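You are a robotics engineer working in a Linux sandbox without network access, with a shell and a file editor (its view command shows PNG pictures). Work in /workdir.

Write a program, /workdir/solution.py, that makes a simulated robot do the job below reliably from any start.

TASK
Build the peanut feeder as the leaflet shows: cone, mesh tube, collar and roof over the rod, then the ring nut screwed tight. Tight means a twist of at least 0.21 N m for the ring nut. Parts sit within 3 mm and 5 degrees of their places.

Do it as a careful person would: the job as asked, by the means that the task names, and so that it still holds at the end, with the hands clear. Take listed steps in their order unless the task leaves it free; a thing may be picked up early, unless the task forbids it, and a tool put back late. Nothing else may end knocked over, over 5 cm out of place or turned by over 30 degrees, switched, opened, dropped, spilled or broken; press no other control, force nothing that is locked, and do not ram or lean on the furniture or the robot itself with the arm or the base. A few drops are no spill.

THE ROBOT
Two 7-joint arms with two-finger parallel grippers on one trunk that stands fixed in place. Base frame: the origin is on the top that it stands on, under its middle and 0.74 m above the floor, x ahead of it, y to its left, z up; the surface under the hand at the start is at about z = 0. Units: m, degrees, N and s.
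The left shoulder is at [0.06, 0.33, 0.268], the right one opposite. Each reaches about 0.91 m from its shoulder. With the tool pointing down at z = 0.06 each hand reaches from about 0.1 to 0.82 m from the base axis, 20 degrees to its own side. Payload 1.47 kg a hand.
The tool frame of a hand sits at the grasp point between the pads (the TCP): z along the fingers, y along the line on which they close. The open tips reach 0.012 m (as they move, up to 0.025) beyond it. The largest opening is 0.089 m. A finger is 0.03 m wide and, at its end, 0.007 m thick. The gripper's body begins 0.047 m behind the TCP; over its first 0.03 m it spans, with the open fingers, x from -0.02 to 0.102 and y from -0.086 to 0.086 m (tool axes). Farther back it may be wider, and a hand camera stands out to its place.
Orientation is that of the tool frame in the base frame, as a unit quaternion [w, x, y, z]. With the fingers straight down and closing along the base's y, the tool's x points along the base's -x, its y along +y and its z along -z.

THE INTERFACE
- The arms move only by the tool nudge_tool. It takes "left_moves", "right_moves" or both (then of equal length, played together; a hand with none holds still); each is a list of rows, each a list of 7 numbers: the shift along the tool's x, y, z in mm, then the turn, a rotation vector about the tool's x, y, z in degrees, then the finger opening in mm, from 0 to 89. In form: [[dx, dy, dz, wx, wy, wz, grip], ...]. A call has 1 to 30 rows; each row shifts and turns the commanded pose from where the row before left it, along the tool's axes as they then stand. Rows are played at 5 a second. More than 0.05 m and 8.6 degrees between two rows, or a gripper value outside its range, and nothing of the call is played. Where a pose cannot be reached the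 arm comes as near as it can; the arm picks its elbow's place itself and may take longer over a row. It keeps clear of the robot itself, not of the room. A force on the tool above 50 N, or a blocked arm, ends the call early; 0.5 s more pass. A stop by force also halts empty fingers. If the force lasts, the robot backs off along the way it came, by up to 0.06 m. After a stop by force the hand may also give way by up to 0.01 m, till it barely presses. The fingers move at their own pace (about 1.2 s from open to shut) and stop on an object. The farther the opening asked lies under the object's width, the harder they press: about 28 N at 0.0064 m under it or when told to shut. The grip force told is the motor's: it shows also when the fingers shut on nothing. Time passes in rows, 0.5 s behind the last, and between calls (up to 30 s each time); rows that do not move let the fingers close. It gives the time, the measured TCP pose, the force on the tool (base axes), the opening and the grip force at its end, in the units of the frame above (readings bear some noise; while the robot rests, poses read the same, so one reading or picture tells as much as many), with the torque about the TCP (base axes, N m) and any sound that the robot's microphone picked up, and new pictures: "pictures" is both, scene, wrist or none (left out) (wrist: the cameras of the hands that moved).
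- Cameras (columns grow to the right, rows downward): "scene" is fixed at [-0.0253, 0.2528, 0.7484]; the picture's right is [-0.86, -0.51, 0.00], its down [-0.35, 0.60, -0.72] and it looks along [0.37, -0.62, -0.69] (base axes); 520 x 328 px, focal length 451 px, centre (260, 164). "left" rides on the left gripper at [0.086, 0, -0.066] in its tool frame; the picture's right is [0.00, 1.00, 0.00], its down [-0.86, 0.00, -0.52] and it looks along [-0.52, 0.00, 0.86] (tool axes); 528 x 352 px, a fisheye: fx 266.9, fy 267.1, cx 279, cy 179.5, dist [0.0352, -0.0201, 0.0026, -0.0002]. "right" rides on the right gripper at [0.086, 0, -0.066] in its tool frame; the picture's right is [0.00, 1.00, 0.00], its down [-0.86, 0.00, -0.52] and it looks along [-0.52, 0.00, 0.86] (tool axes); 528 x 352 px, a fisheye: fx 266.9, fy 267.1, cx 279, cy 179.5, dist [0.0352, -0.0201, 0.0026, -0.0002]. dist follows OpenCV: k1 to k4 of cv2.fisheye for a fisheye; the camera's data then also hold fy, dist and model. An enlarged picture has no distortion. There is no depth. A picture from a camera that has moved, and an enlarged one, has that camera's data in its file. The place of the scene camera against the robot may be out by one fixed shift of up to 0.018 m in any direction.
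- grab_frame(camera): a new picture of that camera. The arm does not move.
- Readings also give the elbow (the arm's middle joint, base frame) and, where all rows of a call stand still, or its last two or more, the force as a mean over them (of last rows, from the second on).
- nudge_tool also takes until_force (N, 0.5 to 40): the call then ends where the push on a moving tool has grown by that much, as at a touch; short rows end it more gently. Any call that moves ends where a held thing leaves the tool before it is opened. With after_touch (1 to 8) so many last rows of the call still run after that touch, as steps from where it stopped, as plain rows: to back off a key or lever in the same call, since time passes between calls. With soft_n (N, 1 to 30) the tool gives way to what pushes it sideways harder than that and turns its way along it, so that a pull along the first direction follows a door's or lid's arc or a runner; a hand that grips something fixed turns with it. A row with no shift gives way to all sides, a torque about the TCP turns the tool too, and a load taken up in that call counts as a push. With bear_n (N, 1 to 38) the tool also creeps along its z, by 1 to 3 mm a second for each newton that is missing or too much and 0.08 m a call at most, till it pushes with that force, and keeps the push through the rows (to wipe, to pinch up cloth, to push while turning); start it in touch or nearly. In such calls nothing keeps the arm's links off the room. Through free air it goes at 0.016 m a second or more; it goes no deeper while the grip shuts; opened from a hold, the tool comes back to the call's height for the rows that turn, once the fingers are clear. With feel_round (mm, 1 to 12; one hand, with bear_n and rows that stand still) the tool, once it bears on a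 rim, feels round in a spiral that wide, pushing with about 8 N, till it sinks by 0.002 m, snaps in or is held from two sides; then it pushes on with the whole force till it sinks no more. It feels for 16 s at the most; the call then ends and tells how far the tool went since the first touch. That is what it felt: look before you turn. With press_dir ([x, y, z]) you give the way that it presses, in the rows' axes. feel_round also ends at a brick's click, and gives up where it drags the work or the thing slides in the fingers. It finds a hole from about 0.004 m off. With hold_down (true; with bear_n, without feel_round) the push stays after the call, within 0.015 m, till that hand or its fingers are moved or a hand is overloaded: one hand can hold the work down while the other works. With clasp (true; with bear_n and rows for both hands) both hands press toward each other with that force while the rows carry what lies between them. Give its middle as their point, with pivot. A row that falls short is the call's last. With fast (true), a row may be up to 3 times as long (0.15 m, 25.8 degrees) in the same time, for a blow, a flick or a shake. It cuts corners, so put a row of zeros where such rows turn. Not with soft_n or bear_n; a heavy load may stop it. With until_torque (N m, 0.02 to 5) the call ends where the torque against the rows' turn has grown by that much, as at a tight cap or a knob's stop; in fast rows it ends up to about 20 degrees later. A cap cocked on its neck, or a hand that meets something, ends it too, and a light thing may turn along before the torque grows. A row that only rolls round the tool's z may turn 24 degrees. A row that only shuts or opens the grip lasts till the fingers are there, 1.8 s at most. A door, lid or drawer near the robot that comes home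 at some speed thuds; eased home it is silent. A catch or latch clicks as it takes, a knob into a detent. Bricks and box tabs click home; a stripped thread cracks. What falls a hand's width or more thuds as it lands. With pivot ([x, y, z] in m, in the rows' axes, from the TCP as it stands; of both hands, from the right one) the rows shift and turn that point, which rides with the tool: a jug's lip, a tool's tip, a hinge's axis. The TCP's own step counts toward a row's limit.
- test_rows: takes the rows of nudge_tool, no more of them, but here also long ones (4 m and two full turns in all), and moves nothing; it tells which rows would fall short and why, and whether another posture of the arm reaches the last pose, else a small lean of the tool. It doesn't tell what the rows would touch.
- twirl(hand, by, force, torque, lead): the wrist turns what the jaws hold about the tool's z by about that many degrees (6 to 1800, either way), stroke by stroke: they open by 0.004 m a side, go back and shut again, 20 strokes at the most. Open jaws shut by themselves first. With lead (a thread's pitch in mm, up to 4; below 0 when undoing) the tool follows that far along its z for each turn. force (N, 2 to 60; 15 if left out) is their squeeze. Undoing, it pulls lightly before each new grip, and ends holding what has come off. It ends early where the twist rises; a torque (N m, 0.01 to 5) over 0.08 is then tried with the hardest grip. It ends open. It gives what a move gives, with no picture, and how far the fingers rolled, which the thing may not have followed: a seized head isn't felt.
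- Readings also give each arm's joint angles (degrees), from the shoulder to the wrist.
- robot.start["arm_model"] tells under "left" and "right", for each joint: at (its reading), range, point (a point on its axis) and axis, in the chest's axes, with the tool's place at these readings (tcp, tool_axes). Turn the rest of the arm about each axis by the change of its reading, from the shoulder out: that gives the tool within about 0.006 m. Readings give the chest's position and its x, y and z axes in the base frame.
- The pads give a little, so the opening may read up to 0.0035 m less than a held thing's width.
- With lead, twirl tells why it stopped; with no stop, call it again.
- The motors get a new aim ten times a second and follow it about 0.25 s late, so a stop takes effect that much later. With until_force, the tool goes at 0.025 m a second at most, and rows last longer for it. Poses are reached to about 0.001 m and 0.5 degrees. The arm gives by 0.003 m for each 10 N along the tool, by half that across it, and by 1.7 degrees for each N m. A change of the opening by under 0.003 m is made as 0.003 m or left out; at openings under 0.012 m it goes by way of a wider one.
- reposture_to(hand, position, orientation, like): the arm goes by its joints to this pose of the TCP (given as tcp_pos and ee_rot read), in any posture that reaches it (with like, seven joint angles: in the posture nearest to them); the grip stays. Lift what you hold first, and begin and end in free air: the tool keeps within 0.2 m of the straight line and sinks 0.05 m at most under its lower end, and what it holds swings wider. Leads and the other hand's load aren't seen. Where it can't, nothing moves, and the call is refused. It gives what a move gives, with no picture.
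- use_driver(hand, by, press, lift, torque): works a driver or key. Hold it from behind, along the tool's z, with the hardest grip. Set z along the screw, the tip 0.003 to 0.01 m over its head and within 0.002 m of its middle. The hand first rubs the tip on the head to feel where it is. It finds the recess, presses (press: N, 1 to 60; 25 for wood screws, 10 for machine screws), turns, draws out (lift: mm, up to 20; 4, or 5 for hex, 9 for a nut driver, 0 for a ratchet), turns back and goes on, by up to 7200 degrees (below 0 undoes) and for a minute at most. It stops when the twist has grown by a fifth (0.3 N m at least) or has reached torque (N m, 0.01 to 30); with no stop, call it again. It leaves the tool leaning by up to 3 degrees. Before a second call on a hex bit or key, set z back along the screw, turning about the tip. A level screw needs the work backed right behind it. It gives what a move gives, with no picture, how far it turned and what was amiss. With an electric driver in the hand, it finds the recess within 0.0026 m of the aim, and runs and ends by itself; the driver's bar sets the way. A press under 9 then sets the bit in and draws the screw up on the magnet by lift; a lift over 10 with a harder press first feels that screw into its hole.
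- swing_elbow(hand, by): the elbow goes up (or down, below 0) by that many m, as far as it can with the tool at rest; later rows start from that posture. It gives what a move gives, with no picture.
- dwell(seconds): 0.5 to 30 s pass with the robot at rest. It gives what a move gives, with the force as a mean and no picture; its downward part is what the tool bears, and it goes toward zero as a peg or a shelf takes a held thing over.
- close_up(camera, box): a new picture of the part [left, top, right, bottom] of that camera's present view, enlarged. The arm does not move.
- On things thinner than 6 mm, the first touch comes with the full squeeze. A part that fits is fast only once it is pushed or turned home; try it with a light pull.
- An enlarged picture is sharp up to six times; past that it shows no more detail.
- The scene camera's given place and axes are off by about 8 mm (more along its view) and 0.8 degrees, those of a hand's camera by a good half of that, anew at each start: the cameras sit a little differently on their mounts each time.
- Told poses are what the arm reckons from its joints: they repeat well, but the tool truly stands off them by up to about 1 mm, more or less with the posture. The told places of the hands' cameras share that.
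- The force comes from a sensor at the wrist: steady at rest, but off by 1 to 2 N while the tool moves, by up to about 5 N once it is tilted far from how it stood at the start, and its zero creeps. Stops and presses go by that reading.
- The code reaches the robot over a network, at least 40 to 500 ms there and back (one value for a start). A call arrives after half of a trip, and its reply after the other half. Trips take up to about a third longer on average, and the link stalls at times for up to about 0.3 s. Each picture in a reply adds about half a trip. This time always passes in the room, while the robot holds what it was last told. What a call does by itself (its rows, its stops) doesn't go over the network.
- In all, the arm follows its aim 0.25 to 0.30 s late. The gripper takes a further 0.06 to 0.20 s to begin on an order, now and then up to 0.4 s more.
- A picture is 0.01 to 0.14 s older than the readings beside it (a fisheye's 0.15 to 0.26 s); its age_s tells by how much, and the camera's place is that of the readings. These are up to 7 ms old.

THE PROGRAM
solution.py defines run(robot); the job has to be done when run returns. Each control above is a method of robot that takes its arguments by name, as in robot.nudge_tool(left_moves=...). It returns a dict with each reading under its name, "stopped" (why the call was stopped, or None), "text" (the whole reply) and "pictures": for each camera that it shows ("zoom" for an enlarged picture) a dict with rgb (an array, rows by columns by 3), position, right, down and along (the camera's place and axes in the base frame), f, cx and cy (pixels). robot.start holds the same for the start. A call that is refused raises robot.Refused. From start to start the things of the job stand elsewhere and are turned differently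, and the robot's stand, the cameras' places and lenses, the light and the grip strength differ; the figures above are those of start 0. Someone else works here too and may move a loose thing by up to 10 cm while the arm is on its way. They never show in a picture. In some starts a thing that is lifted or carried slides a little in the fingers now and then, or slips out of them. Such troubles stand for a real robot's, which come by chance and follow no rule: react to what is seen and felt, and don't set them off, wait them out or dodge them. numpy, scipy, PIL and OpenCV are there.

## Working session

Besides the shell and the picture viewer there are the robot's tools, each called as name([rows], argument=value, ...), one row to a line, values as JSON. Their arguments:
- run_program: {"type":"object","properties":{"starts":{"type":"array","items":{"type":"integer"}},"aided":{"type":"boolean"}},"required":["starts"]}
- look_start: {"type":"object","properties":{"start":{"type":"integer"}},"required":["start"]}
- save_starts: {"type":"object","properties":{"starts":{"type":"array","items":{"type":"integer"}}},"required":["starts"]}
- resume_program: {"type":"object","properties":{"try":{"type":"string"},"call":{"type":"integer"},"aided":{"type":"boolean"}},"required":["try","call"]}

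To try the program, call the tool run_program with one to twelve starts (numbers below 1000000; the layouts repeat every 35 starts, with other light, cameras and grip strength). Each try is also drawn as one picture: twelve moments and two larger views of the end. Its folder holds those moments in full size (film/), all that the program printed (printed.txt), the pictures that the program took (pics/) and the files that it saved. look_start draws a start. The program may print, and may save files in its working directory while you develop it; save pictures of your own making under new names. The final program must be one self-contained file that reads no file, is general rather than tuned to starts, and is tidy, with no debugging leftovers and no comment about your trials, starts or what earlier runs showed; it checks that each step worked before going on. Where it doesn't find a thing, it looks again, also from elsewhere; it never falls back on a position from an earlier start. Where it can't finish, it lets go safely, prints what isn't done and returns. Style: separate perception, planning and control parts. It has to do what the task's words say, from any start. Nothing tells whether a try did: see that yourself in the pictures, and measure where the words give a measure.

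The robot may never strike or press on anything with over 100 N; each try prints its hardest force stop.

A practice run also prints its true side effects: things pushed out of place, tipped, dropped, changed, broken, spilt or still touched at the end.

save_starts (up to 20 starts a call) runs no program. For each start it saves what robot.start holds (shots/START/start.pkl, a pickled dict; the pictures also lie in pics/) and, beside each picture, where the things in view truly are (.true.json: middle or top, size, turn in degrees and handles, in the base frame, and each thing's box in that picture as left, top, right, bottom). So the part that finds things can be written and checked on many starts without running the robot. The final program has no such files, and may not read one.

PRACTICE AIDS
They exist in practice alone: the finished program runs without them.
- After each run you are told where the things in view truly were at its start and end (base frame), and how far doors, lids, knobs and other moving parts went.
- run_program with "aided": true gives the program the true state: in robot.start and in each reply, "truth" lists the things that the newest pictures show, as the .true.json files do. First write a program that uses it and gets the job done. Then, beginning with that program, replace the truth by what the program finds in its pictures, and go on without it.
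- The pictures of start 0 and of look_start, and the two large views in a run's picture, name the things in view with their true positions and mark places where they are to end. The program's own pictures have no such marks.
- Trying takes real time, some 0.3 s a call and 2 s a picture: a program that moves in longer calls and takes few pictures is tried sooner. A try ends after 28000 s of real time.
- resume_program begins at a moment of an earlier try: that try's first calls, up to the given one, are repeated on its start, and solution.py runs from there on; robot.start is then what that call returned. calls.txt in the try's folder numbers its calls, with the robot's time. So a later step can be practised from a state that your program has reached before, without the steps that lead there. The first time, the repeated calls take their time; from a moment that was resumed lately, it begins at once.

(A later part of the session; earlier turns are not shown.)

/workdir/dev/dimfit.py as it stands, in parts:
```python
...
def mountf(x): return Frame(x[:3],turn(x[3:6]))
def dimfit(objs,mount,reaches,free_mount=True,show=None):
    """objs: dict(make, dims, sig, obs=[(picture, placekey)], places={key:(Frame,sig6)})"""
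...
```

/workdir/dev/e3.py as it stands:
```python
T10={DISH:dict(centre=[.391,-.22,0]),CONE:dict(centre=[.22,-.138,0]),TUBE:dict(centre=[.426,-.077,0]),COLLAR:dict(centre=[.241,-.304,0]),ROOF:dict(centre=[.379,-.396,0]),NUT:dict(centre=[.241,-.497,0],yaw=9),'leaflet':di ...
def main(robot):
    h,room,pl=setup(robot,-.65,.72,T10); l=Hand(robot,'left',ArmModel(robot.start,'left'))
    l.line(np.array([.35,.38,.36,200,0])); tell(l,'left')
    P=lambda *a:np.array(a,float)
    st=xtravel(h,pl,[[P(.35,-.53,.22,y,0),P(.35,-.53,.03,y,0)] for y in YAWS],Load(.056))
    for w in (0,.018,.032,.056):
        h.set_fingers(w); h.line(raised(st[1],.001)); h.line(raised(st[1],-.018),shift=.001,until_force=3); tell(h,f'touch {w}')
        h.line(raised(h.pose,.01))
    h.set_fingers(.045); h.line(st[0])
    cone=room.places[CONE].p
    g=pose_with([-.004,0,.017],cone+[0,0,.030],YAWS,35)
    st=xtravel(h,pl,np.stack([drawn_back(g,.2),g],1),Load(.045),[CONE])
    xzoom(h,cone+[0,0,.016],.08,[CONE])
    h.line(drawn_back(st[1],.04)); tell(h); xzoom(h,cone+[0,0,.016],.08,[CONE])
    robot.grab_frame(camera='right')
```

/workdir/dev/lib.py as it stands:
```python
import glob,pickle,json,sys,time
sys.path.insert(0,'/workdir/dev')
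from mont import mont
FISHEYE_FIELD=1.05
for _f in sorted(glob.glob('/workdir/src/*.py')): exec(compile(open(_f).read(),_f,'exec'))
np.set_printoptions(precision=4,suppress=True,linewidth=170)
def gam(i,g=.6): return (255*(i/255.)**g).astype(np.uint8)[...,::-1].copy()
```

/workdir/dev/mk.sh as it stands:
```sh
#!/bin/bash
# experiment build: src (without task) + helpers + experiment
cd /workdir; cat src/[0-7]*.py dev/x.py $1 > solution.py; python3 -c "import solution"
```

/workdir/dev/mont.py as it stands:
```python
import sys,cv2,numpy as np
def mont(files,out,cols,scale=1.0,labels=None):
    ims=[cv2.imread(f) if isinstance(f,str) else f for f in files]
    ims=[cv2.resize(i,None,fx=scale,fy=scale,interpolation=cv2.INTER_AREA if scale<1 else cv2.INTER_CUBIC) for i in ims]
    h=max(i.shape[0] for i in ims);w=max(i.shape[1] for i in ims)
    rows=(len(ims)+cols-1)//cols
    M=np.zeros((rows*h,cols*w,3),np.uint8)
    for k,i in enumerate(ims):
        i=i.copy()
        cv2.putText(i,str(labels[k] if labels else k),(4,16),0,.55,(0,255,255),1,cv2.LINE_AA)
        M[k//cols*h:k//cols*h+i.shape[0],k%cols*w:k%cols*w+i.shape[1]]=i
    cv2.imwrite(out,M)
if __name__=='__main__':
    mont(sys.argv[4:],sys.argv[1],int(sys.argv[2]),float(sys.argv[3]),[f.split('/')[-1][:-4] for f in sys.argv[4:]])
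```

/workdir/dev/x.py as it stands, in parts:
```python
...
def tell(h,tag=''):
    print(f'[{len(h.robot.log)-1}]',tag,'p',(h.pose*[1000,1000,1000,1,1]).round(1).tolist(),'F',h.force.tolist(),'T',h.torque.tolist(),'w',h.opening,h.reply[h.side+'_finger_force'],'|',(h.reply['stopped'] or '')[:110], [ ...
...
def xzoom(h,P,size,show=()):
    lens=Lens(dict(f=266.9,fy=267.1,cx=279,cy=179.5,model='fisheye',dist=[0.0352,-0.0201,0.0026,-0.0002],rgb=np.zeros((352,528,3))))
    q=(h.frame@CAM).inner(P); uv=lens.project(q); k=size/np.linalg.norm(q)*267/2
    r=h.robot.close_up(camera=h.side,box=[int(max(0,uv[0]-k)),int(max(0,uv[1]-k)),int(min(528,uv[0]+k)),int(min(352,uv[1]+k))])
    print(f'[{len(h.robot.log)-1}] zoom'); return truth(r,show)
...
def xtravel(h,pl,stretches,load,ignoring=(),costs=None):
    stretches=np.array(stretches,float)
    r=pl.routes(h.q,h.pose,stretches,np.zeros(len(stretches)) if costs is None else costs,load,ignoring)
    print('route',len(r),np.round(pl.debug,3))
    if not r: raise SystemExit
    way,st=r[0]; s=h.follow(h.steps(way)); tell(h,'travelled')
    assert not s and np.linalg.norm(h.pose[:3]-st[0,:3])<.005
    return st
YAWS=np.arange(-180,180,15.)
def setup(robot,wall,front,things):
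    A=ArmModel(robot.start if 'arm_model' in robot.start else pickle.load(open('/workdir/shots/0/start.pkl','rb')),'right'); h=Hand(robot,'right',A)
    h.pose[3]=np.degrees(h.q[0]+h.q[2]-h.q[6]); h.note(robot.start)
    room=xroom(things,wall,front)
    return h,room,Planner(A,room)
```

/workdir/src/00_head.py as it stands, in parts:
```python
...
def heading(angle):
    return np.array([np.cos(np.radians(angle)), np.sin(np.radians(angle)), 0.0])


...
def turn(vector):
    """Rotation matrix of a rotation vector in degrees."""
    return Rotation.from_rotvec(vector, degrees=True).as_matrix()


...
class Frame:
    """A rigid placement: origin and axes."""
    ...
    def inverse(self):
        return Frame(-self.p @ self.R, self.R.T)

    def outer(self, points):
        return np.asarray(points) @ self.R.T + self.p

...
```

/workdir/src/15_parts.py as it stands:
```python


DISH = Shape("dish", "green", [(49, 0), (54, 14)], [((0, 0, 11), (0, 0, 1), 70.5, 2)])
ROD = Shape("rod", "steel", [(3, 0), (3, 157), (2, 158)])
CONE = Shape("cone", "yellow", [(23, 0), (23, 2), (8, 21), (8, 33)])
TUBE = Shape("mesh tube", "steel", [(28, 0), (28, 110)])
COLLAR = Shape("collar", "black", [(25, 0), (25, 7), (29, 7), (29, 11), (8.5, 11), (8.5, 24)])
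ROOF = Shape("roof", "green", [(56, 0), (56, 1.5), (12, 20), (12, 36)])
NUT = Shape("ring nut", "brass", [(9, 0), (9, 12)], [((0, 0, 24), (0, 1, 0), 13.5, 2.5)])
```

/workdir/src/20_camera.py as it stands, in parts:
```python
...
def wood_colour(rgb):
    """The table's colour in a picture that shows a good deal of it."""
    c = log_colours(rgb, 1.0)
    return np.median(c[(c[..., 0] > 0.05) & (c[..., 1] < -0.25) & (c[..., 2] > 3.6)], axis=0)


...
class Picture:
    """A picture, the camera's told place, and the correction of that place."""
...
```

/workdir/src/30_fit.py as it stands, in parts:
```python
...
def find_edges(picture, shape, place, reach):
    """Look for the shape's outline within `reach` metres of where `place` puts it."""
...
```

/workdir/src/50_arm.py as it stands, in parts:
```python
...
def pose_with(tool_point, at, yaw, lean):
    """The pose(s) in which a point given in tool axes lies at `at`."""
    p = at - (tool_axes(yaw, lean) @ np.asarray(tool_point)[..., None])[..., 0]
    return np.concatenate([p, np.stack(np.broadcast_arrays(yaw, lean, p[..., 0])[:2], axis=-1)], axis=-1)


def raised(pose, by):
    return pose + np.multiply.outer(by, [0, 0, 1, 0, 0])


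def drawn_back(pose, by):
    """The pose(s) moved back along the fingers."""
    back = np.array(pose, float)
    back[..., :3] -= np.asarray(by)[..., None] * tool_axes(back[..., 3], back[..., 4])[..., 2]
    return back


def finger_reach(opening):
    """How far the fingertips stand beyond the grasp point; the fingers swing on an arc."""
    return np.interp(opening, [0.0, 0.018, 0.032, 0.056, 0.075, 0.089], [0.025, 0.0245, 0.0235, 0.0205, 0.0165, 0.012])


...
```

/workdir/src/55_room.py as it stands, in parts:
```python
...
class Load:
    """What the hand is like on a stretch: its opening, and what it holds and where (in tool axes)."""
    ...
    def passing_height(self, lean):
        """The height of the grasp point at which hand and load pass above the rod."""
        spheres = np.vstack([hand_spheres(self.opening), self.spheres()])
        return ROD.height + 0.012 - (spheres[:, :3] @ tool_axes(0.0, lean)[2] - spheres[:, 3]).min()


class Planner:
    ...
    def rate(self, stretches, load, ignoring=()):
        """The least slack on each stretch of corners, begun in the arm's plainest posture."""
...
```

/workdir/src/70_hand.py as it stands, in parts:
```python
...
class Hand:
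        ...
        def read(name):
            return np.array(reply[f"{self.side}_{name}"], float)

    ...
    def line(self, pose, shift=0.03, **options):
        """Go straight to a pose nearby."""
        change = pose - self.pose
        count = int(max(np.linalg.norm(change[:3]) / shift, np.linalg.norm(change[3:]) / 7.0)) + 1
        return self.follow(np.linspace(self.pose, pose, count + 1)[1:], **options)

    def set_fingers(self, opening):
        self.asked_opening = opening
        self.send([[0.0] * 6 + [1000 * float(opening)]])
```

View /workdir/dev/a.png

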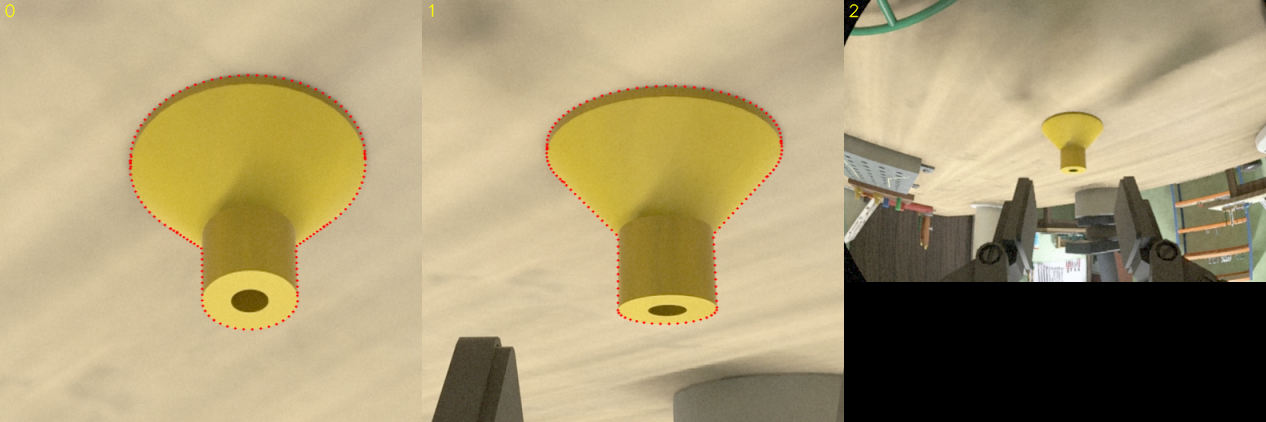

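```bash
cd /workdir && sed -i 's/\[(23, 0), (23, 2), (8, 21), (8, 33)\]/[(23, 0), (23, 2), (9, 18), (9, 33)]/' src/15_parts.py && tail -5 runs/007_start10/calls.txt | cut -c1-200 && python3 - <<'E'
s=open('/workdir/dev/e3.py').read().split('\n')[0]
open('/workdir/dev/x.py','a').write(s+'\nP=lambda *a:np.array(a,float)\n')
E
cat > dev/e4.py <<'E'
def main(robot):
    h,room,pl=setup(robot,-.65,.72,T10); h.asked_opening=.045
    cone=room.places.pop(CONE).p; dish=room.places[DISH].p
    g=pose_with([0,0,.0245],cone+[0,0,.0215],-45,35)
    h.line(g,shift=.01); tell(h); h.set_fingers(0); tell(h,'shut')
    seat=h.frame.inverse()@Frame(cone); load=Load(.018,CONE,seat)
    h.line(raised(g,.03)); tell(h,'lift'); h.line(drawn_back(raised(g,.03),.2)); tell(h)
    xzoom(h,h.frame.outer(seat.p)+[0,0,.016],.08,[CONE])
    top=pose_with(seat.p,dish+[0,0,.175],YAWS,35)
    st=xtravel(h,pl,np.stack([drawn_back(top,.06),top,raised(top,-.17)],1),load,[DISH])
    xzoom(h,dish+[0,0,.07],.24,[CONE,DISH])
    h.line(st[1]); h.line(raised(st[1],-.012)); tell(h)
    xzoom(h,dish+[0,0,.16],.08,[CONE,DISH])
    up=raised(st[1],-.012)
    for d in ([0,0],[1.5,0],[-1.5,0],[0,1.5],[0,-1.5],[3,0],[0,3],[4.5,0],[-8,0]):
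        o=up+np.r_[d,0,0,0]/1000
        h.line(o); h.line(raised(o,-.018),shift=.001,until_force=2); tell(h,f'probe {d} dz {1000*(h.pose[2]-o[2]):.1f}')
        h.line(o)
    xzoom(h,dish+[0,0,.16],.08,[CONE,DISH])
E
dev/mk.sh dev/e4.py
```

```text
21 41.7 s nudge_tool
22 41.9 s close_up
23 44.0 s nudge_tool
24 44.2 s close_up
25 44.6 s grab_frame
```

resume_program(try="007_start10", call=23, aided=true)

```text
start 10: the program ran to its end; ended at 103 s after 38 calls; force stops 0; side effects: pf cone is still touched; picture: runs/008_start10/film.png
truly, at the start (base frame, m): feeder dish middle [0.391, -0.22, 0.079], turned -4.0 degrees; feeder cone middle [0.22, -0.138, 0.017], turned 144.0 degrees; mesh tube middle [0.426, -0.077, 0.055], turned 4.0 degrees; tube collar middle [0.241, -0.304, 0.012], turned 40.0 degrees; feeder roof middle [0.379, -0.396, 0.018], turned 88.0 degrees; ring nut middle [0.241, -0.497, 0.007], turned 9.0 degrees; peanut feeder leaflet middle [0.625, -0.251, 0.133], turned -91.0 degrees
truly, at the end (base frame, m): feeder dish middle [0.391, -0.22, 0.079], turned -4.0 degrees; feeder cone middle [0.382, -0.22, 0.179], turned 130.0 degrees; mesh tube middle [0.426, -0.077, 0.055], turned 4.0 degrees; tube collar middle [0.241, -0.304, 0.012], turned 40.0 degrees; feeder roof middle [0.379, -0.396, 0.018], turned 88.0 degrees; ring nut middle [0.241, -0.497, 0.007], turned 9.0 degrees; peanut feeder leaflet middle [0.625, -0.251, 0.133], turned -91.0 degrees; bending pin middle [0.315, 0.458, 0.028], turned -90.0 degrees; brass roller middle [0.385, 0.486, 0.028], turned -90.0 degrees; bending pin middle [0.315, 0.508, 0.028], turned -90.0 degrees; brass roller middle [0.45, 0.486, 0.028], turned -90.0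 degrees; bending jig leaflet middle [0.639, 0.35, 0.133], turned -90.0 degrees; wire guide middle [0.36, 0.605, 0.025], turned -90.0 degrees; stop block middle [0.3, 0.605, 0.025], turned -90.0 degrees; bow former middle [0.435, 0.61, 0.028], turned -90.0 degrees
] F [0.1, 0.3, 0.3] T [-0.07, 0.01, 0.02] w 0.0177 26.4 |  []
[5] zoom
   truth cone [0.301, -0.219, 0.21] yaw 145.0 tilt 0
route 190 [0.101 0.054]
[6] travelled p [415.5, -262.7, 266.6, -60.1, 35.0] F [0.1, 0.1, 0.5] T [-0.06, 0.02, 0.0] w 0.0177 25.8 |  []
[7] zoom
   truth cone [0.408, -0.25, 0.241] yaw 130.0 tilt 0
   truth dish [0.391, -0.22, 0.079] yaw -4.0 tilt 0
[9]  p [398.1, -233.1, 205.1, -60.0, 35.1] F [-0.2, 0.1, 0.3] T [-0.06, 0.0, 0.0] w 0.0177 25.6 |  []
[10] zoom
   truth cone [0.391, -0.22, 0.179] yaw 130.0 tilt 0
   truth dish [0.391, -0.22, 0.079] yaw -4.0 tilt 0
[12] probe [0, 0] dz -17.5 p [397.4, -233.1, 188.2, -60.0, 35.0] F [0.0, 0.2, 0.4] T [-0.07, 0.0, 0.01] w 0.0177 25.8 |  []
[15] probe [1.5, 0] dz -8.3 p [399.4, -232.8, 197.4, -60.0, 35.0] F [-0.3, 0.2, 0.6] T [-0.08, 0.05, 0.03] w 0.0177 26.0 | stopped in row 10 (right hand): the force on the tool changed by as much as was asked; the commanded pose now  []
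[18] probe [-1.5, 0] dz -18.3 p [397.3, -233.0, 187.4, -60.0, 35.0] F [0.5, 0.1, 0.6] T [-0.06, 0.01, 0.01] w 0.0177 26.0 |  []
[21] probe [0, 1.5] dz -8.6 p [397.6, -231.9, 197.1, -59.9, 34.9] F [0.2, -1.0, 0.1] T [-0.07, 0.02, 0.0] w 0.0177 26.4 | stopped in row 12 (right hand): the force on the tool changed by as much as was asked; the commanded pose now  []
[24] probe [0, -1.5] dz -18.0 p [398.2, -233.4, 187.7, -60.0, 35.0] F [0.3, 0.2, 0.4] T [-0.07, 0.05, 0.03] w 0.0177 26.3 |  []
[27] probe [3, 0] dz -5.7 p [401.4, -232.1, 200.0, -59.9, 35.0] F [0.1, -0.1, 0.6] T [-0.06, 0.07, 0.03] w 0.0177 25.8 | stopped in row 8 (right hand): the force on the tool changed by as much as was asked; the commanded pose now l []
[30] probe [0, 3] dz -6.6 p [398.3, -230.5, 199.1, -59.9, 34.9] F [0.3, -0.6, 0.7] T [-0.09, 0.03, 0.02] w 0.0177 25.8 | stopped in row 10 (right hand): the force on the tool changed by as much as was asked; the commanded pose now  []
[33] probe [4.5, 0] dz -5.6 p [401.8, -233.2, 200.1, -60.1, 34.9] F [0.2, -0.1, 0.9] T [-0.04, 0.05, 0.01] w 0.0177 26.2 | stopped in row 8 (right hand): the force on the tool changed by as much as was asked; the commanded pose now l []
[36] probe [-8, 0] dz -5.6 p [390.3, -233.6, 200.1, -59.9, 35.0] F [0.4, 0.1, 0.7] T [-0.03, 0.08, 0.03] w 0.0177 25.9 | stopped in row 8 (right hand): the force on the tool changed by as much as was asked; the commanded pose now l []
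[38] zoom
   truth cone [0.382, -0.22, 0.179] yaw 130.0 tilt 0
   truth dish [0.391, -0.22, 0.079] yaw -4.0 tilt 0
```

```bash
cd /workdir; rm -f dev/a.png; python3 dev/mont.py dev/a.png 4 .7 runs/008_start10/pics/*zoom.png
```

```text
(no output)
```

View /workdir/dev/a.png

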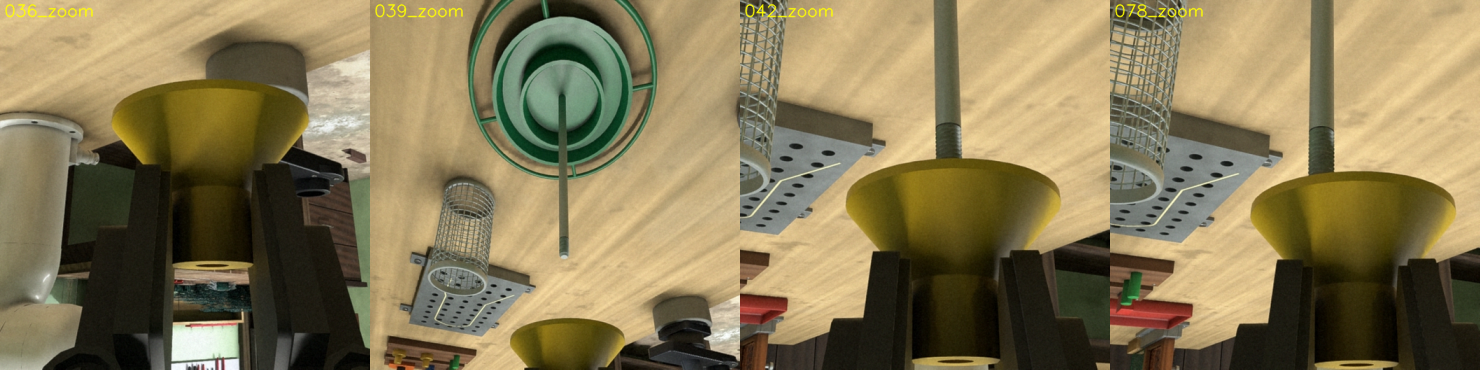

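```bash
cd /workdir && tail -3 runs/008_start10/calls.txt; cat >> dev/x.py <<'E'
def xpick(h,pl,shape,height,lean,opening,x0=0):
    p=pl.room.places[shape].p
    g=pose_with([x0,0,finger_reach(2*np.interp(height,*shape.profile.T[::-1]))],p+[0,0,height],YAWS,lean)
    d=(Load(opening).passing_height(lean)-g[:,2])/np.cos(np.radians(lean))
    h.asked_opening=opening
    st=xtravel(h,pl,np.stack([drawn_back(g,d),g],1),Load(opening),[shape])
    xzoom(h,p+[0,0,shape.height/2],max(shape.height,2*shape.radius)*1.4,[shape])
    h.line(drawn_back(st[1],.04));xzoom(h,p+[0,0,shape.height/2],max(shape.height,2*shape.radius)*1.4,[shape])
    h.line(st[1],shift=.01); h.line(st[1]); tell(h); seat=h.frame.inverse()@Frame(p); h.set_fingers(0); tell(h,'shut')
    pl.room.places.pop(shape); load=Load(h.opening,shape,seat)
    up=raised(st[1],.02); h.line(up); h.line(drawn_back(up,(load.passing_height(lean)-up[2])/np.cos(np.radians(lean)))); tell(h,'lifted')
    return load
def xover(h,pl,load,seatz):
    dish=pl.room.places[DISH].p; lean=round(h.pose[4])
    top=pose_with(load.seat.p,dish+[0,0,.175],YAWS,lean)
    st=xtravel(h,pl,np.stack([top+np.c_[heading(0)[None]*0+.06*np.array([heading(y) for y in YAWS]),0*YAWS,0*YAWS],top,raised(top,seatz-.175)],1),load,[DISH])
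    xzoom(h,dish+[0,0,.09],.26,[load.shape,DISH]); h.robot.grab_frame(camera='right')
    h.line(st[1]); return st[1]
E
cat > dev/e5.py <<'E'
def main(robot):
    h,room,pl=setup(robot,-.65,.72,T10); h.asked_opening=0
    room.places.pop(CONE); dish=room.places[DISH].p
    o=P(.3975+.0025,-.2333,.2055,-60,35)
    h.line(o); h.line(o); tell(h)
    h.line(raised(o,-.02),shift=.001,until_force=8); tell(h,'off 2.5'); xzoom(h,dish+[0,0,.16],.08,[CONE,DISH])
    h.line(raised(h.pose,-.13),shift=.01,until_force=8); tell(h,'down')
    h.line(raised(h.pose,-.03),shift=.002,until_force=5); tell(h,'down'); xzoom(h,dish+[0,0,.02],.16,[CONE,DISH])
    h.set_fingers(.035); h.line(drawn_back(h.pose,.04)); h.line(drawn_back(h.pose,.15)); tell(h); xzoom(h,dish+[0,0,.05],.2,[CONE,DISH])
    load=xpick(h,pl,TUBE,.088,20,.085)
    o=xover(h,pl,load,.004)
    h.line(raised(o,-.15),shift=.02); tell(h); h.line(raised(o,-.175),shift=.002,until_force=5); tell(h,'tube down'); xzoom(h,dish+[0,0,.05],.2,[TUBE,CONE,DISH])
    h.set_fingers(.08); h.line(drawn_back(h.pose,.13)); tell(h); xzoom(h,dish+[0,0,.07],.22,[TUBE,CONE,DISH])
    for shape,height in ((COLLAR,.013),(ROOF,.022)):
        load=xpick(h,pl,shape,height,0,.05)
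        o=xover(h,pl,load,.11)
        h.line(raised(o,-.01)); h.line(raised(o,-.04),shift=.002,until_force=6); tell(h,'in')
        h.line(raised(o,-.08),shift=.002,until_force=6); tell(h,'down'); xzoom(h,dish+[0,0,.12],.16,[shape,TUBE,DISH])
        h.set_fingers(.045); h.line(raised(h.pose,.08)); tell(h); xzoom(h,dish+[0,0,.12],.18,[shape,TUBE,DISH])
E
dev/mk.sh dev/e5.py
```

```text
59 102.0 s nudge_tool
60 102.9 s nudge_tool
61 103.1 s close_up
```

resume_program(try="008_start10", call=33, aided=true)

```text
start 10: the program ran to its end; ended at 105 s after 30 calls; force stops 0; side effects: none; picture: runs/009_start10/film.png
truly, at the start (base frame, m): feeder dish middle [0.391, -0.22, 0.079], turned -4.0 degrees; feeder cone middle [0.22, -0.138, 0.017], turned 144.0 degrees; mesh tube middle [0.426, -0.077, 0.055], turned 4.0 degrees; tube collar middle [0.241, -0.304, 0.012], turned 40.0 degrees; feeder roof middle [0.379, -0.396, 0.018], turned 88.0 degrees; ring nut middle [0.241, -0.497, 0.007], turned 9.0 degrees; peanut feeder leaflet middle [0.625, -0.251, 0.133], turned -91.0 degrees
truly, at the end (base frame, m): feeder dish middle [0.392, -0.221, 0.079], turned -4.0 degrees; feeder cone middle [0.392, -0.22, 0.021], turned 131.0 degrees; mesh tube middle [0.391, -0.22, 0.059], turned 19.0 degrees; tube collar middle [0.241, -0.304, 0.012], turned 40.0 degrees; feeder roof middle [0.379, -0.396, 0.018], turned 88.0 degrees; ring nut middle [0.241, -0.497, 0.007], turned 9.0 degrees; peanut feeder leaflet middle [0.625, -0.251, 0.133], turned -91.0 degrees; bending pin middle [0.315, 0.458, 0.028], turned -90.0 degrees; brass roller middle [0.385, 0.486, 0.028], turned -90.0 degrees; bending pin middle [0.315, 0.508, 0.028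], turned -90.0 degrees; brass roller middle [0.45, 0.486, 0.028], turned -90.0 degrees; bending jig leaflet middle [0.639, 0.35, 0.133], turned -90.0 degrees; wire guide middle [0.36, 0.605, 0.025], turned -90.0 degrees; stop block middle [0.3, 0.605, 0.025], turned -90.0 degrees; bow former middle [0.435, 0.61, 0.028], turned -90.0 degrees
3.5, 186.1, -60.0, 35.2] F [-1.1, 0.9, 0.8] T [-0.04, 0.05, 0.01] w 0.0177 26.1 |  []
[4] zoom
   truth cone [0.393, -0.221, 0.16] yaw 130.0 tilt 0
   truth dish [0.391, -0.22, 0.079] yaw -4.0 tilt 0
[5] down p [400.8, -233.1, 55.6, -60.0, 35.0] F [0.1, 0.1, 0.6] T [-0.08, 0.03, 0.03] w 0.0177 25.8 |  []
[6] down p [400.3, -233.0, 46.6, -59.9, 35.1] F [0.1, -0.1, 1.1] T [-0.04, 0.03, 0.02] w 0.0177 25.8 | stopped in row 8 (right hand): the force on the tool changed by as much as was asked; the commanded pose now l []
[7] zoom
   truth cone [0.393, -0.221, 0.021] yaw 131.0 tilt 0
   truth dish [0.393, -0.221, 0.079] yaw -4.0 tilt 0
[10]  p [454.7, -328.3, 201.9, -59.9, 35.1] F [0.0, 0.2, 0.3] T [-0.05, 0.03, 0.0] w 0.0348 0.2 |  []
[11] zoom
   truth cone [0.393, -0.221, 0.021] yaw 131.0 tilt 0
   truth dish [0.393, -0.221, 0.079] yaw -4.0 tilt 0
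route 193 [0.062 0.07 ]
[12] travelled p [435.7, -110.4, 186.2, -75.0, 20.0] F [0.0, -0.1, 0.4] T [-0.02, 0.02, 0.0] w 0.0847 0.0 |  []
[13] zoom
   truth mesh tube [0.426, -0.077, 0.055] yaw 4.0 tilt 0
[15] zoom
   truth mesh tube [0.426, -0.077, 0.055] yaw 4.0 tilt 0
[17]  p [427.9, -83.3, 107.7, -75.0, 19.7] F [0.1, 0.1, 0.3] T [-0.02, 0.03, 0.0] w 0.0847 0.1 |  []
[18] shut p [427.9, -83.4, 107.7, -75.0, 19.7] F [0.0, -0.1, 0.6] T [-0.01, 0.02, 0.0] w 0.0547 25.8 |  []
[20] lifted p [443.5, -138.3, 282.0, -75.1, 20.0] F [0.1, 0.0, -0.3] T [0.0, 0.03, 0.0] w 0.0547 25.7 |  []
route 192 [0.056 0.101]
[21] travelled p [424.6, -277.6, 282.6, -60.3, 20.1] F [0.2, 0.1, -0.1] T [-0.03, 0.04, 0.02] w 0.0547 25.6 |  []
[22] zoom
   truth mesh tube [0.42, -0.271, 0.23] yaw 19.0 tilt 1
   truth dish [0.393, -0.221, 0.079] yaw -4.0 tilt 0
[25]  p [397.0, -225.6, 132.9, -60.0, 20.0] F [0.0, -0.2, -0.1] T [0.0, 0.0, -0.01] w 0.0547 25.5 |  []
[26] tube down p [395.6, -226.2, 111.7, -59.8, 19.9] F [0.6, -0.2, 0.8] T [-0.02, -0.03, 0.0] w 0.0547 25.4 | stopped in row 13 (right hand): the force on the tool changed by as much as was asked; the commanded pose now  []
[27] zoom
   truth mesh tube [0.392, -0.22, 0.059] yaw 19.0 tilt 1
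   truth cone [0.392, -0.22, 0.021] yaw 131.0 tilt 0
   truth dish [0.392, -0.221, 0.079] yaw -4.0 tilt 0
[29]  p [418.5, -265.2, 234.1, -59.9, 19.8] F [0.1, -0.1, 0.1] T [0.0, 0.03, -0.01] w 0.08 0.0 |  []
[30] zoom
   truth mesh tube [0.391, -0.22, 0.059] yaw 19.0 tilt 0
   truth cone [0.392, -0.22, 0.021] yaw 131.0 tilt 0
   truth dish [0.392, -0.221, 0.079] yaw -4.0 tilt 0
route 0 [ 0.035 -0.015]
```

```bash
cd /workdir && tail -1 runs/009_start10/calls.txt; cat > dev/e6.py <<'E'
def main(robot):
    h,room,pl=setup(robot,-.65,.72,T10); h.asked_opening=0.05
    room.places.pop(CONE);room.places.pop(TUBE); dish=room.places[DISH].p; dish[:2]=.3918,-.2205
    for shape,height,lean,x0 in ((COLLAR,.014,15,.006),(ROOF,.022,0,0)):
        load=xpick(h,pl,shape,height,lean,.05,x0)
        o=xover(h,pl,load,.11)
        h.line(raised(o,-.01)); h.line(raised(o,-.04),shift=.002,until_force=6); tell(h,'in')
        h.line(raised(o,-.08),shift=.002,until_force=6); tell(h,'down'); xzoom(h,dish+[0,0,.12],.16,[shape,TUBE,DISH])
        h.set_fingers(.045); h.line(raised(h.pose,.08)); tell(h); xzoom(h,dish+[0,0,.12],.18,[shape,TUBE,DISH])
    nut=P(.241,-.497,.007)
    for yaws,lean in ((P(-90,-75,-60),20),(P(0,15,-15),30),(P(90,75,60,-180),0)):
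        g=pose_with([0,0,.02],nut,yaws,lean)
        st=xtravel(h,pl,np.stack([drawn_back(g,.2),drawn_back(g,.09)],1),Load(.05),[NUT])
        h.line(st[1]); xzoom(h,nut,.065,[NUT]); h.line(st[0])
E
dev/mk.sh dev/e6.py
```

```text
63 104.9 s close_up
```

resume_program(try="009_start10", call=63, aided=true)

```text
start 10: the program ran to its end; ended at 167 s after 40 calls; force stops 0; side effects: none; picture: runs/010_start10/film.png
truly, at the start (base frame, m): feeder dish middle [0.391, -0.22, 0.079], turned -4.0 degrees; feeder cone middle [0.22, -0.138, 0.017], turned 144.0 degrees; mesh tube middle [0.426, -0.077, 0.055], turned 4.0 degrees; tube collar middle [0.241, -0.304, 0.012], turned 40.0 degrees; feeder roof middle [0.379, -0.396, 0.018], turned 88.0 degrees; ring nut middle [0.241, -0.497, 0.007], turned 9.0 degrees; peanut feeder leaflet middle [0.625, -0.251, 0.133], turned -91.0 degrees
truly, at the end (base frame, m): feeder dish middle [0.392, -0.221, 0.079], turned -4.0 degrees; feeder cone middle [0.392, -0.22, 0.021], turned 131.0 degrees; mesh tube middle [0.391, -0.22, 0.059], turned 19.0 degrees; feeder roof middle [0.392, -0.221, 0.132], turned 73.0 degrees; ring nut middle [0.241, -0.497, 0.007], turned 9.0 degrees; peanut feeder leaflet middle [0.625, -0.251, 0.133], turned -91.0 degrees; bending pin middle [0.315, 0.458, 0.028], turned -90.0 degrees; brass roller middle [0.385, 0.486, 0.028], turned -90.0 degrees; bending pin middle [0.315, 0.508, 0.028], turned -90.0 degrees; brass roller middle [0.45, 0.486, 0.028], turned -90.0 degrees; bending jig leaflet middle [0.639, 0.35, 0.133], turned -90.0 degrees; wire guide middle [0.36, 0.605, 0.025], turned -90.0 degrees; stop block middle [0.3, 0.605, 0.025], turned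 -90.0 degrees; bow former middle [0.435, 0.61, 0.028], turned -90.0 degrees
uth collar [0.435, -0.264, 0.186] yaw -2.0 tilt 0
   truth dish [0.392, -0.221, 0.079] yaw -4.0 tilt 0
[15] in p [392.6, -221.5, 173.6, -45.1, 14.9] F [0.2, 0.0, 0.1] T [-0.01, 0.03, 0.0] w 0.0177 25.8 |  []
[16] down p [393.2, -221.3, 146.4, -45.0, 15.0] F [-0.2, 0.0, 0.9] T [-0.02, -0.01, -0.01] w 0.0177 25.9 | stopped in row 17 (right hand): the force on the tool changed by as much as was asked; the commanded pose now  []
[17] zoom
   truth collar [0.392, -0.221, 0.118] yaw -2.0 tilt 0
   truth mesh tube [0.392, -0.22, 0.059] yaw 19.0 tilt 0
   truth dish [0.392, -0.221, 0.079] yaw -4.0 tilt 0
[19]  p [392.6, -221.7, 226.4, -45.1, 14.9] F [0.4, 0.2, 0.0] T [-0.03, 0.07, 0.0] w 0.0448 0.1 |  []
[20] zoom
   truth collar [0.392, -0.221, 0.118] yaw -2.0 tilt 0
   truth mesh tube [0.391, -0.22, 0.059] yaw 19.0 tilt 0
   truth dish [0.392, -0.221, 0.079] yaw -4.0 tilt 0
route 192 [0.09  0.059]
[21] travelled p [378.4, -396.0, 190.3, -60.0, 0.4] F [0.1, 0.0, 0.3] T [-0.01, 0.02, 0.0] w 0.0496 0.1 |  []
[22] zoom
   truth roof [0.379, -0.396, 0.018] yaw 88.0 tilt 0
[24] zoom
   truth roof [0.379, -0.396, 0.018] yaw 88.0 tilt 0
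[26]  p [378.9, -396.2, 46.0, -60.0, -0.5] F [0.3, -0.2, 0.2] T [0.02, 0.04, 0.0] w 0.0496 0.0 |  []
[27] shut p [379.1, -396.2, 46.1, -60.0, -0.5] F [0.5, 0.0, 0.4] T [0.03, 0.0, 0.0] w 0.0239 26.3 |  []
[29] lifted p [379.8, -396.4, 219.5, -60.0, -0.1] F [0.3, 0.0, -0.7] T [0.0, 0.03, 0.01] w 0.0239 26.2 |  []
route 196 [0.035 0.092]
[30] travelled p [407.5, -278.2, 220.8, -75.2, 0.3] F [0.3, 0.0, -0.7] T [0.01, 0.03, 0.01] w 0.0239 26.1 |  []
[31] zoom
   truth roof [0.407, -0.278, 0.193] yaw 72.0 tilt 1
   truth dish [0.392, -0.221, 0.079] yaw -4.0 tilt 0
[35] in p [391.9, -220.8, 180.7, -74.9, -0.2] F [0.2, -0.2, -0.5] T [0.02, 0.02, 0.01] w 0.0239 26.0 |  []
[36] down p [392.2, -220.9, 160.0, -74.9, 0.3] F [0.6, 0.2, 0.3] T [0.01, 0.02, 0.0] w 0.0239 25.8 | stopped in row 13 (right hand): the force on the tool changed by as much as was asked; the commanded pose now  []
[37] zoom
   truth roof [0.392, -0.221, 0.132] yaw 73.0 tilt 1
   truth mesh tube [0.391, -0.22, 0.059] yaw 19.0 tilt 0
   truth dish [0.392, -0.221, 0.079] yaw -4.0 tilt 0
[39]  p [391.6, -221.1, 240.5, -74.9, 0.4] F [0.1, 0.1, 0.2] T [-0.02, 0.02, 0.0] w 0.0452 0.0 |  []
[40] zoom
   truth roof [0.392, -0.221, 0.132] yaw 73.0 tilt 0
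   truth mesh tube [0.391, -0.22, 0.059] yaw 19.0 tilt 0
   truth dish [0.392, -0.221, 0.079] yaw -4.0 tilt 0
route 0 [-0.037 -0.035]
```

```bash
cd /workdir; rm -f dev/a.png; python3 dev/mont.py dev/a.png 5 .55 $(ls runs/009_start10/pics/*zoom.png | tail -6 | sed -n '2p;3p;4p;6p') $(ls runs/010_start10/pics/*zoom.png | tail -10 | sed -n '2p;3p;5p;7p;8p;10p'); head -12 runs/010_start10/printed.txt | cut -c1-170
```

```text
route 192 [0.078 0.015]
[1] travelled p [282.2, -304.0, 194.0, 0.0, 15.2] F [0.2, 0.1, -0.1] T [-0.01, 0.05, 0.0] w 0.0503 0.0 |  []
[2] zoom
   truth collar [0.241, -0.304, 0.012] yaw 40.0 tilt 0
[4] zoom
   truth collar [0.241, -0.304, 0.012] yaw 40.0 tilt 0
[6]  p [242.5, -304.0, 39.5, -0.1, 14.9] F [0.1, -0.2, 0.2] T [0.02, 0.02, 0.0] w 0.0503 0.0 |  []
[7] shut p [242.8, -303.9, 40.4, -0.1, 14.8] F [0.1, 0.0, 2.9] T [-0.05, -0.02, 0.02] w 0.0177 26.1 |  []
[9] lifted p [283.0, -303.6, 212.6, 0.3, 14.9] F [0.1, 0.2, 0.2] T [-0.03, -0.01, 0.01] w 0.0177 25.9 |  []
route 192 [0.055 0.111]
[10] travelled p [435.5, -264.3, 213.9, -45.2, 15.0] F [0.1, -0.1, -0.1] T [0.01, 0.03, 0.0] w 0.0177 25.8 |  []
[11] zoom
```

View /workdir/dev/a.png

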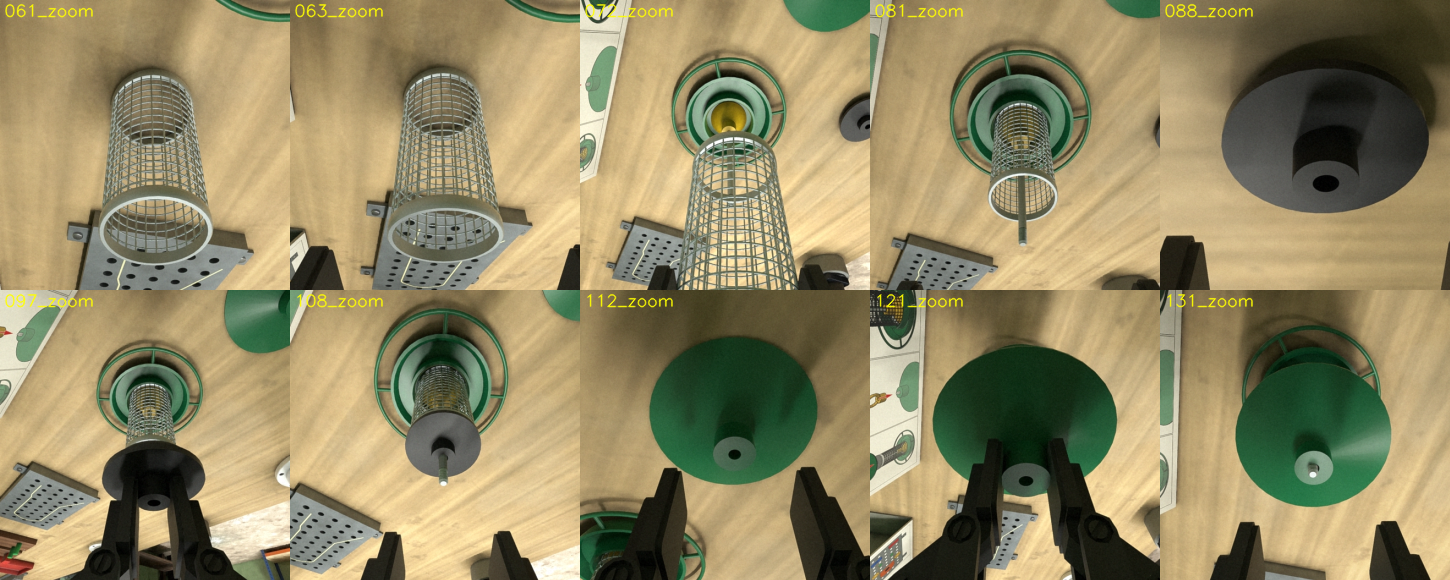

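```bash
cd /workdir && tail -1 runs/010_start10/calls.txt; cat > dev/e7.py <<'E'
def main(robot):
    h,room,pl=setup(robot,-.65,.72,T10); h.asked_opening=0.05
    for s in (CONE,TUBE,COLLAR,ROOF): room.places.pop(s)
    nut=P(.241,-.497,.007)
    for yaws,lean in ((P(0,15,-15),30),(P(90,75,60),10),(P(-180,-165,165),-20)):
        g=pose_with([0,0,.02],nut,yaws,lean)
        st=xtravel(h,pl,np.stack([drawn_back(g,.2),drawn_back(g,.07)],1),Load(.05),[NUT])
        h.line(st[1]); xzoom(h,nut,.065,[NUT]); h.line(st[0])
E
dev/mk.sh dev/e7.py
```

```text
103 167.0 s close_up
```

resume_program(try="010_start10", call=103, aided=true)

```text
start 10: the program ran to its end; ended at 196 s after 13 calls; force stops 0; side effects: none; picture: runs/011_start10/film.png
truly, at the start (base frame, m): feeder dish middle [0.391, -0.22, 0.079], turned -4.0 degrees; feeder cone middle [0.22, -0.138, 0.017], turned 144.0 degrees; mesh tube middle [0.426, -0.077, 0.055], turned 4.0 degrees; tube collar middle [0.241, -0.304, 0.012], turned 40.0 degrees; feeder roof middle [0.379, -0.396, 0.018], turned 88.0 degrees; ring nut middle [0.241, -0.497, 0.007], turned 9.0 degrees; peanut feeder leaflet middle [0.625, -0.251, 0.133], turned -91.0 degrees
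truly, at the end (base frame, m): feeder dish middle [0.392, -0.221, 0.079], turned -4.0 degrees; feeder cone middle [0.392, -0.22, 0.021], turned 131.0 degrees; mesh tube middle [0.391, -0.22, 0.059], turned 19.0 degrees; feeder roof middle [0.392, -0.221, 0.132], turned 73.0 degrees; ring nut middle [0.241, -0.497, 0.007], turned 9.0 degrees; bending pin middle [0.315, 0.458, 0.028], turned -90.0 degrees; brass roller middle [0.385, 0.486, 0.028], turned -90.0 degrees; bending pin middle [0.315, 0.508, 0.028], turned -90.0 degrees; brass roller middle [0.45, 0.486, 0.028], turned -90.0 degrees; bending jig leaflet middle [0.639, 0.35, 0.133], turned -90.0 degrees; wire guide middle [0.36, 0.605, 0.025], turned -90.0 degrees; peanut feeder leaflet middle [0.625, -0.251, 0.133], turned -91.0 degrees; stop block middle [0.3, 0.605, 0.025], turned -90.0 degrees; bow former middle [0.435, 0.61, 0.028], turned -90.0 degrees
route 60 [0.062 0.059]
[1] travelled p [350.9, -497.6, 197.8, 0.2, 30.3] F [0.5, 0.0, -0.1] T [-0.02, 0.09, 0.0] w 0.05 0.0 |  []
[3] zoom
   truth ring nut [0.241, -0.497, 0.007] yaw 9.0 tilt 104
route 71 [0.061 0.023]
[5] travelled p [260.5, -464.9, 224.2, 60.0, 10.3] F [0.4, -0.1, 0.0] T [0.0, 0.06, -0.01] w 0.05 0.0 |  []
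[7] zoom
   truth ring nut [0.241, -0.497, 0.007] yaw 9.0 tilt 104
route 66 [0.061 0.065]
[10] travelled p [313.8, -478.1, 214.3, -164.6, -20.0] F [0.4, 0.0, 0.4] T [-0.03, 0.05, 0.0] w 0.05 0.1 |  []
[12] zoom
   truth ring nut [0.241, -0.497, 0.007] yaw 9.0 tilt 104
```

```bash
cd /workdir && cat > dev/dims2.py <<'E'
exec(open('/workdir/dev/dimfit.py').read())
log=pickle.load(open('runs/011_start10/log.pkl','rb'))
wood=wood_colour(pickle.load(open('shots/10/start.pkl','rb'))['pictures']['right']['rgb'])
m=np.array([-0.0028,-0.0008,0.0067,0.3071,-0.9231,0.741])
P={i:Picture(log[i][2]['pictures']['zoom'],mountf(m),wood) for i in (3,7,12)}
for sgn in (1,-1):
  R=turn([0,0,9])@turn([104*sgn,0,0]); F=Frame(np.array([.241,-.497,.007])-R[:,2]*.02,R)
  print(sgn,[find_edges(p,NUT,F,.003).weights.mean() for p in P.values()])
sgn=int(sys.argv[1])
R=turn([0,0,9])@turn([104*sgn,0,0]); F=Frame(np.array([.241,-.497,.007])-R[:,2]*.02,R)
objs=[dict(make=nut,dims=[9,12,24,13.5,2.5],sig=[1e-3]*5,obs=[(P[i],0) for i in P],places={0:(F,[.002,.002,.002,2,2,2])})]
m,_=dimfit(objs,m,[.004,.002],False)
objs[0]['sig']=[.3,1,1,1,1]
m,ims=dimfit(objs,m,[.002,.001],False); print(objs[0]['places'][0][0])
mont(ims,'dev/a.png',3,.9)
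E
rm -f dev/a.png; python3 dev/dims2.py 1
```

```text
1 [np.float32(0.98510987), np.float32(0.9500349), np.float32(0.9694837)]
-1 [np.float32(0.4537531), np.float32(0.46912012), np.float32(0.47643918)]
mount [-0.0028 -0.0008  0.0067  0.3071 -0.9231  0.741 ] med miss [2.22, 2.97, 3.29]
nut [ 9.  12.  24.  13.5  2.5] [(array([ 0.2396, -0.4783,  0.0129]), np.float64(106.8))]
mount [-0.0028 -0.0008  0.0067  0.3071 -0.9231  0.741 ] med miss [0.87, 2.35, 0.92]
nut [ 8.88 12.31 23.58 12.11  2.7 ] [(array([ 0.2392, -0.4785,  0.0126]), np.float64(103.98))]
Frame(p=array([ 0.2392, -0.4785,  0.0126]), R=array([[ 0.9883,  0.0322,  0.1492],
       [ 0.1526, -0.2395, -0.9588],
       [ 0.0048,  0.9704, -0.2416]]))
```

View /workdir/dev/a.png

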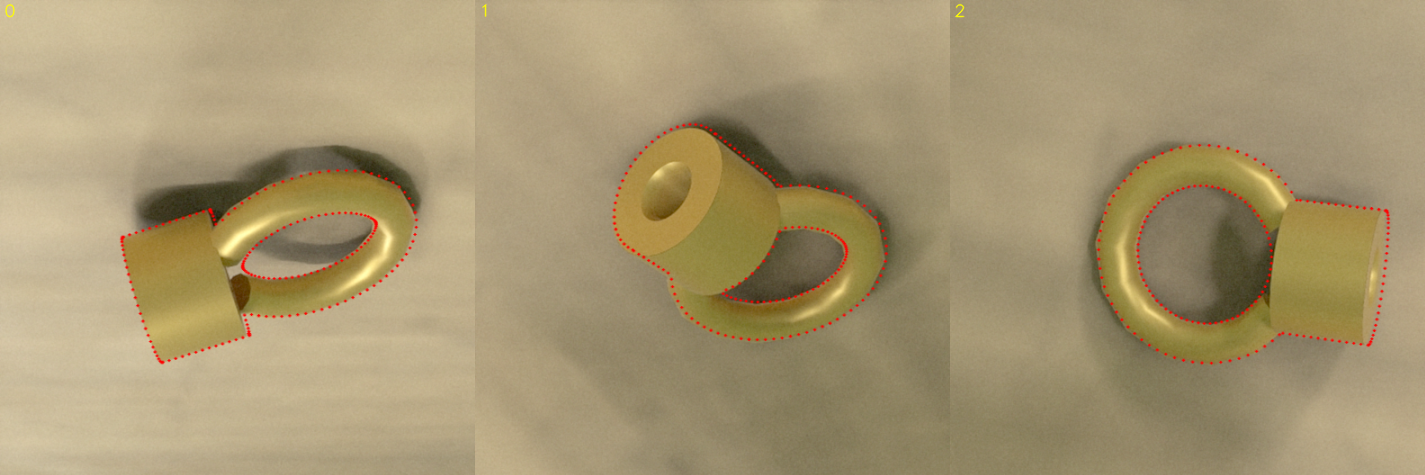

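```bash
cd /workdir && tail -1 runs/011_start10/calls.txt; sed -i 's/\[((0, 0, 24), (0, 1, 0), 13.5, 2.5)\]/[((0, 0, 24), (0, 1, 0), 12.4, 2.8)]/; s/\[(25, 0), (25, 7), (29, 7), (29, 11), (8.5, 11), (8.5, 24)\]/[(24.5, 0), (24.5, 8), (29, 8), (29, 11), (9, 11), (9, 24)]/' src/15_parts.py; cat > dev/e8.py <<'E'
def main(robot):
    h,room,pl=setup(robot,-.66,.72,T10); h.asked_opening=0.042
    for s in (CONE,TUBE,COLLAR,ROOF): room.places.pop(s)
    dish=room.places[DISH].p; dish[:2]=.3918,-.2208
    room.places[ROOF]=Frame(dish+[0,0,.114])
    R=turn([0,0,9])@turn([104,0,0]); N=Frame(np.array([.2405,-.4972,.007])-R[:,2]*.02,R); ring=N.outer([0,0,.024]); print(ring)
    L0=-8
    g=pose_with([-.005,0,.0195],ring,P(99),L0)
    st=xtravel(h,pl,np.stack([raised(g,.18),g],1),Load(.042),[NUT])
    h.line(raised(st[1],.006)); h.line(raised(st[1],-.004),shift=.001,until_force=3); tell(h,'touch'); print(st[1])
    h.line(raised(h.pose,.0008)); seat=h.frame.inverse()@N; tell(h); h.set_fingers(0); tell(h,'shut')
    h.line(raised(h.pose,.03)); xzoom(h,h.frame.outer(seat.outer([0,0,.02])),.06,[NUT]); h.line(st[0])
    load=Load(.031,NUT,seat); room.places.pop(NUT)
    top=pose_with(seat.p,dish+[0,0,.17],YAWS,L0+104)
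    print(pl.rate(np.stack([raised(top,.1),top,raised(top,-.014)],1),load,[DISH,ROOF]))
    st=xtravel(h,pl,np.stack([raised(top,.11),top,raised(top,-.014)],1),load,[DISH,ROOF])
    h.line(st[1]); h.line(st[1]); tell(h); xzoom(h,dish+[0,0,.17],.08,[NUT,ROOF,DISH])
    h.line(raised(st[1],-.02),shift=.001,until_force=4); tell(h,f'on {1000*(h.pose[2]-st[1][2])+170}'); xzoom(h,dish+[0,0,.17],.08,[NUT,ROOF,DISH])
E
dev/mk.sh dev/e8.py
```

```text
116 196.1 s nudge_tool
```

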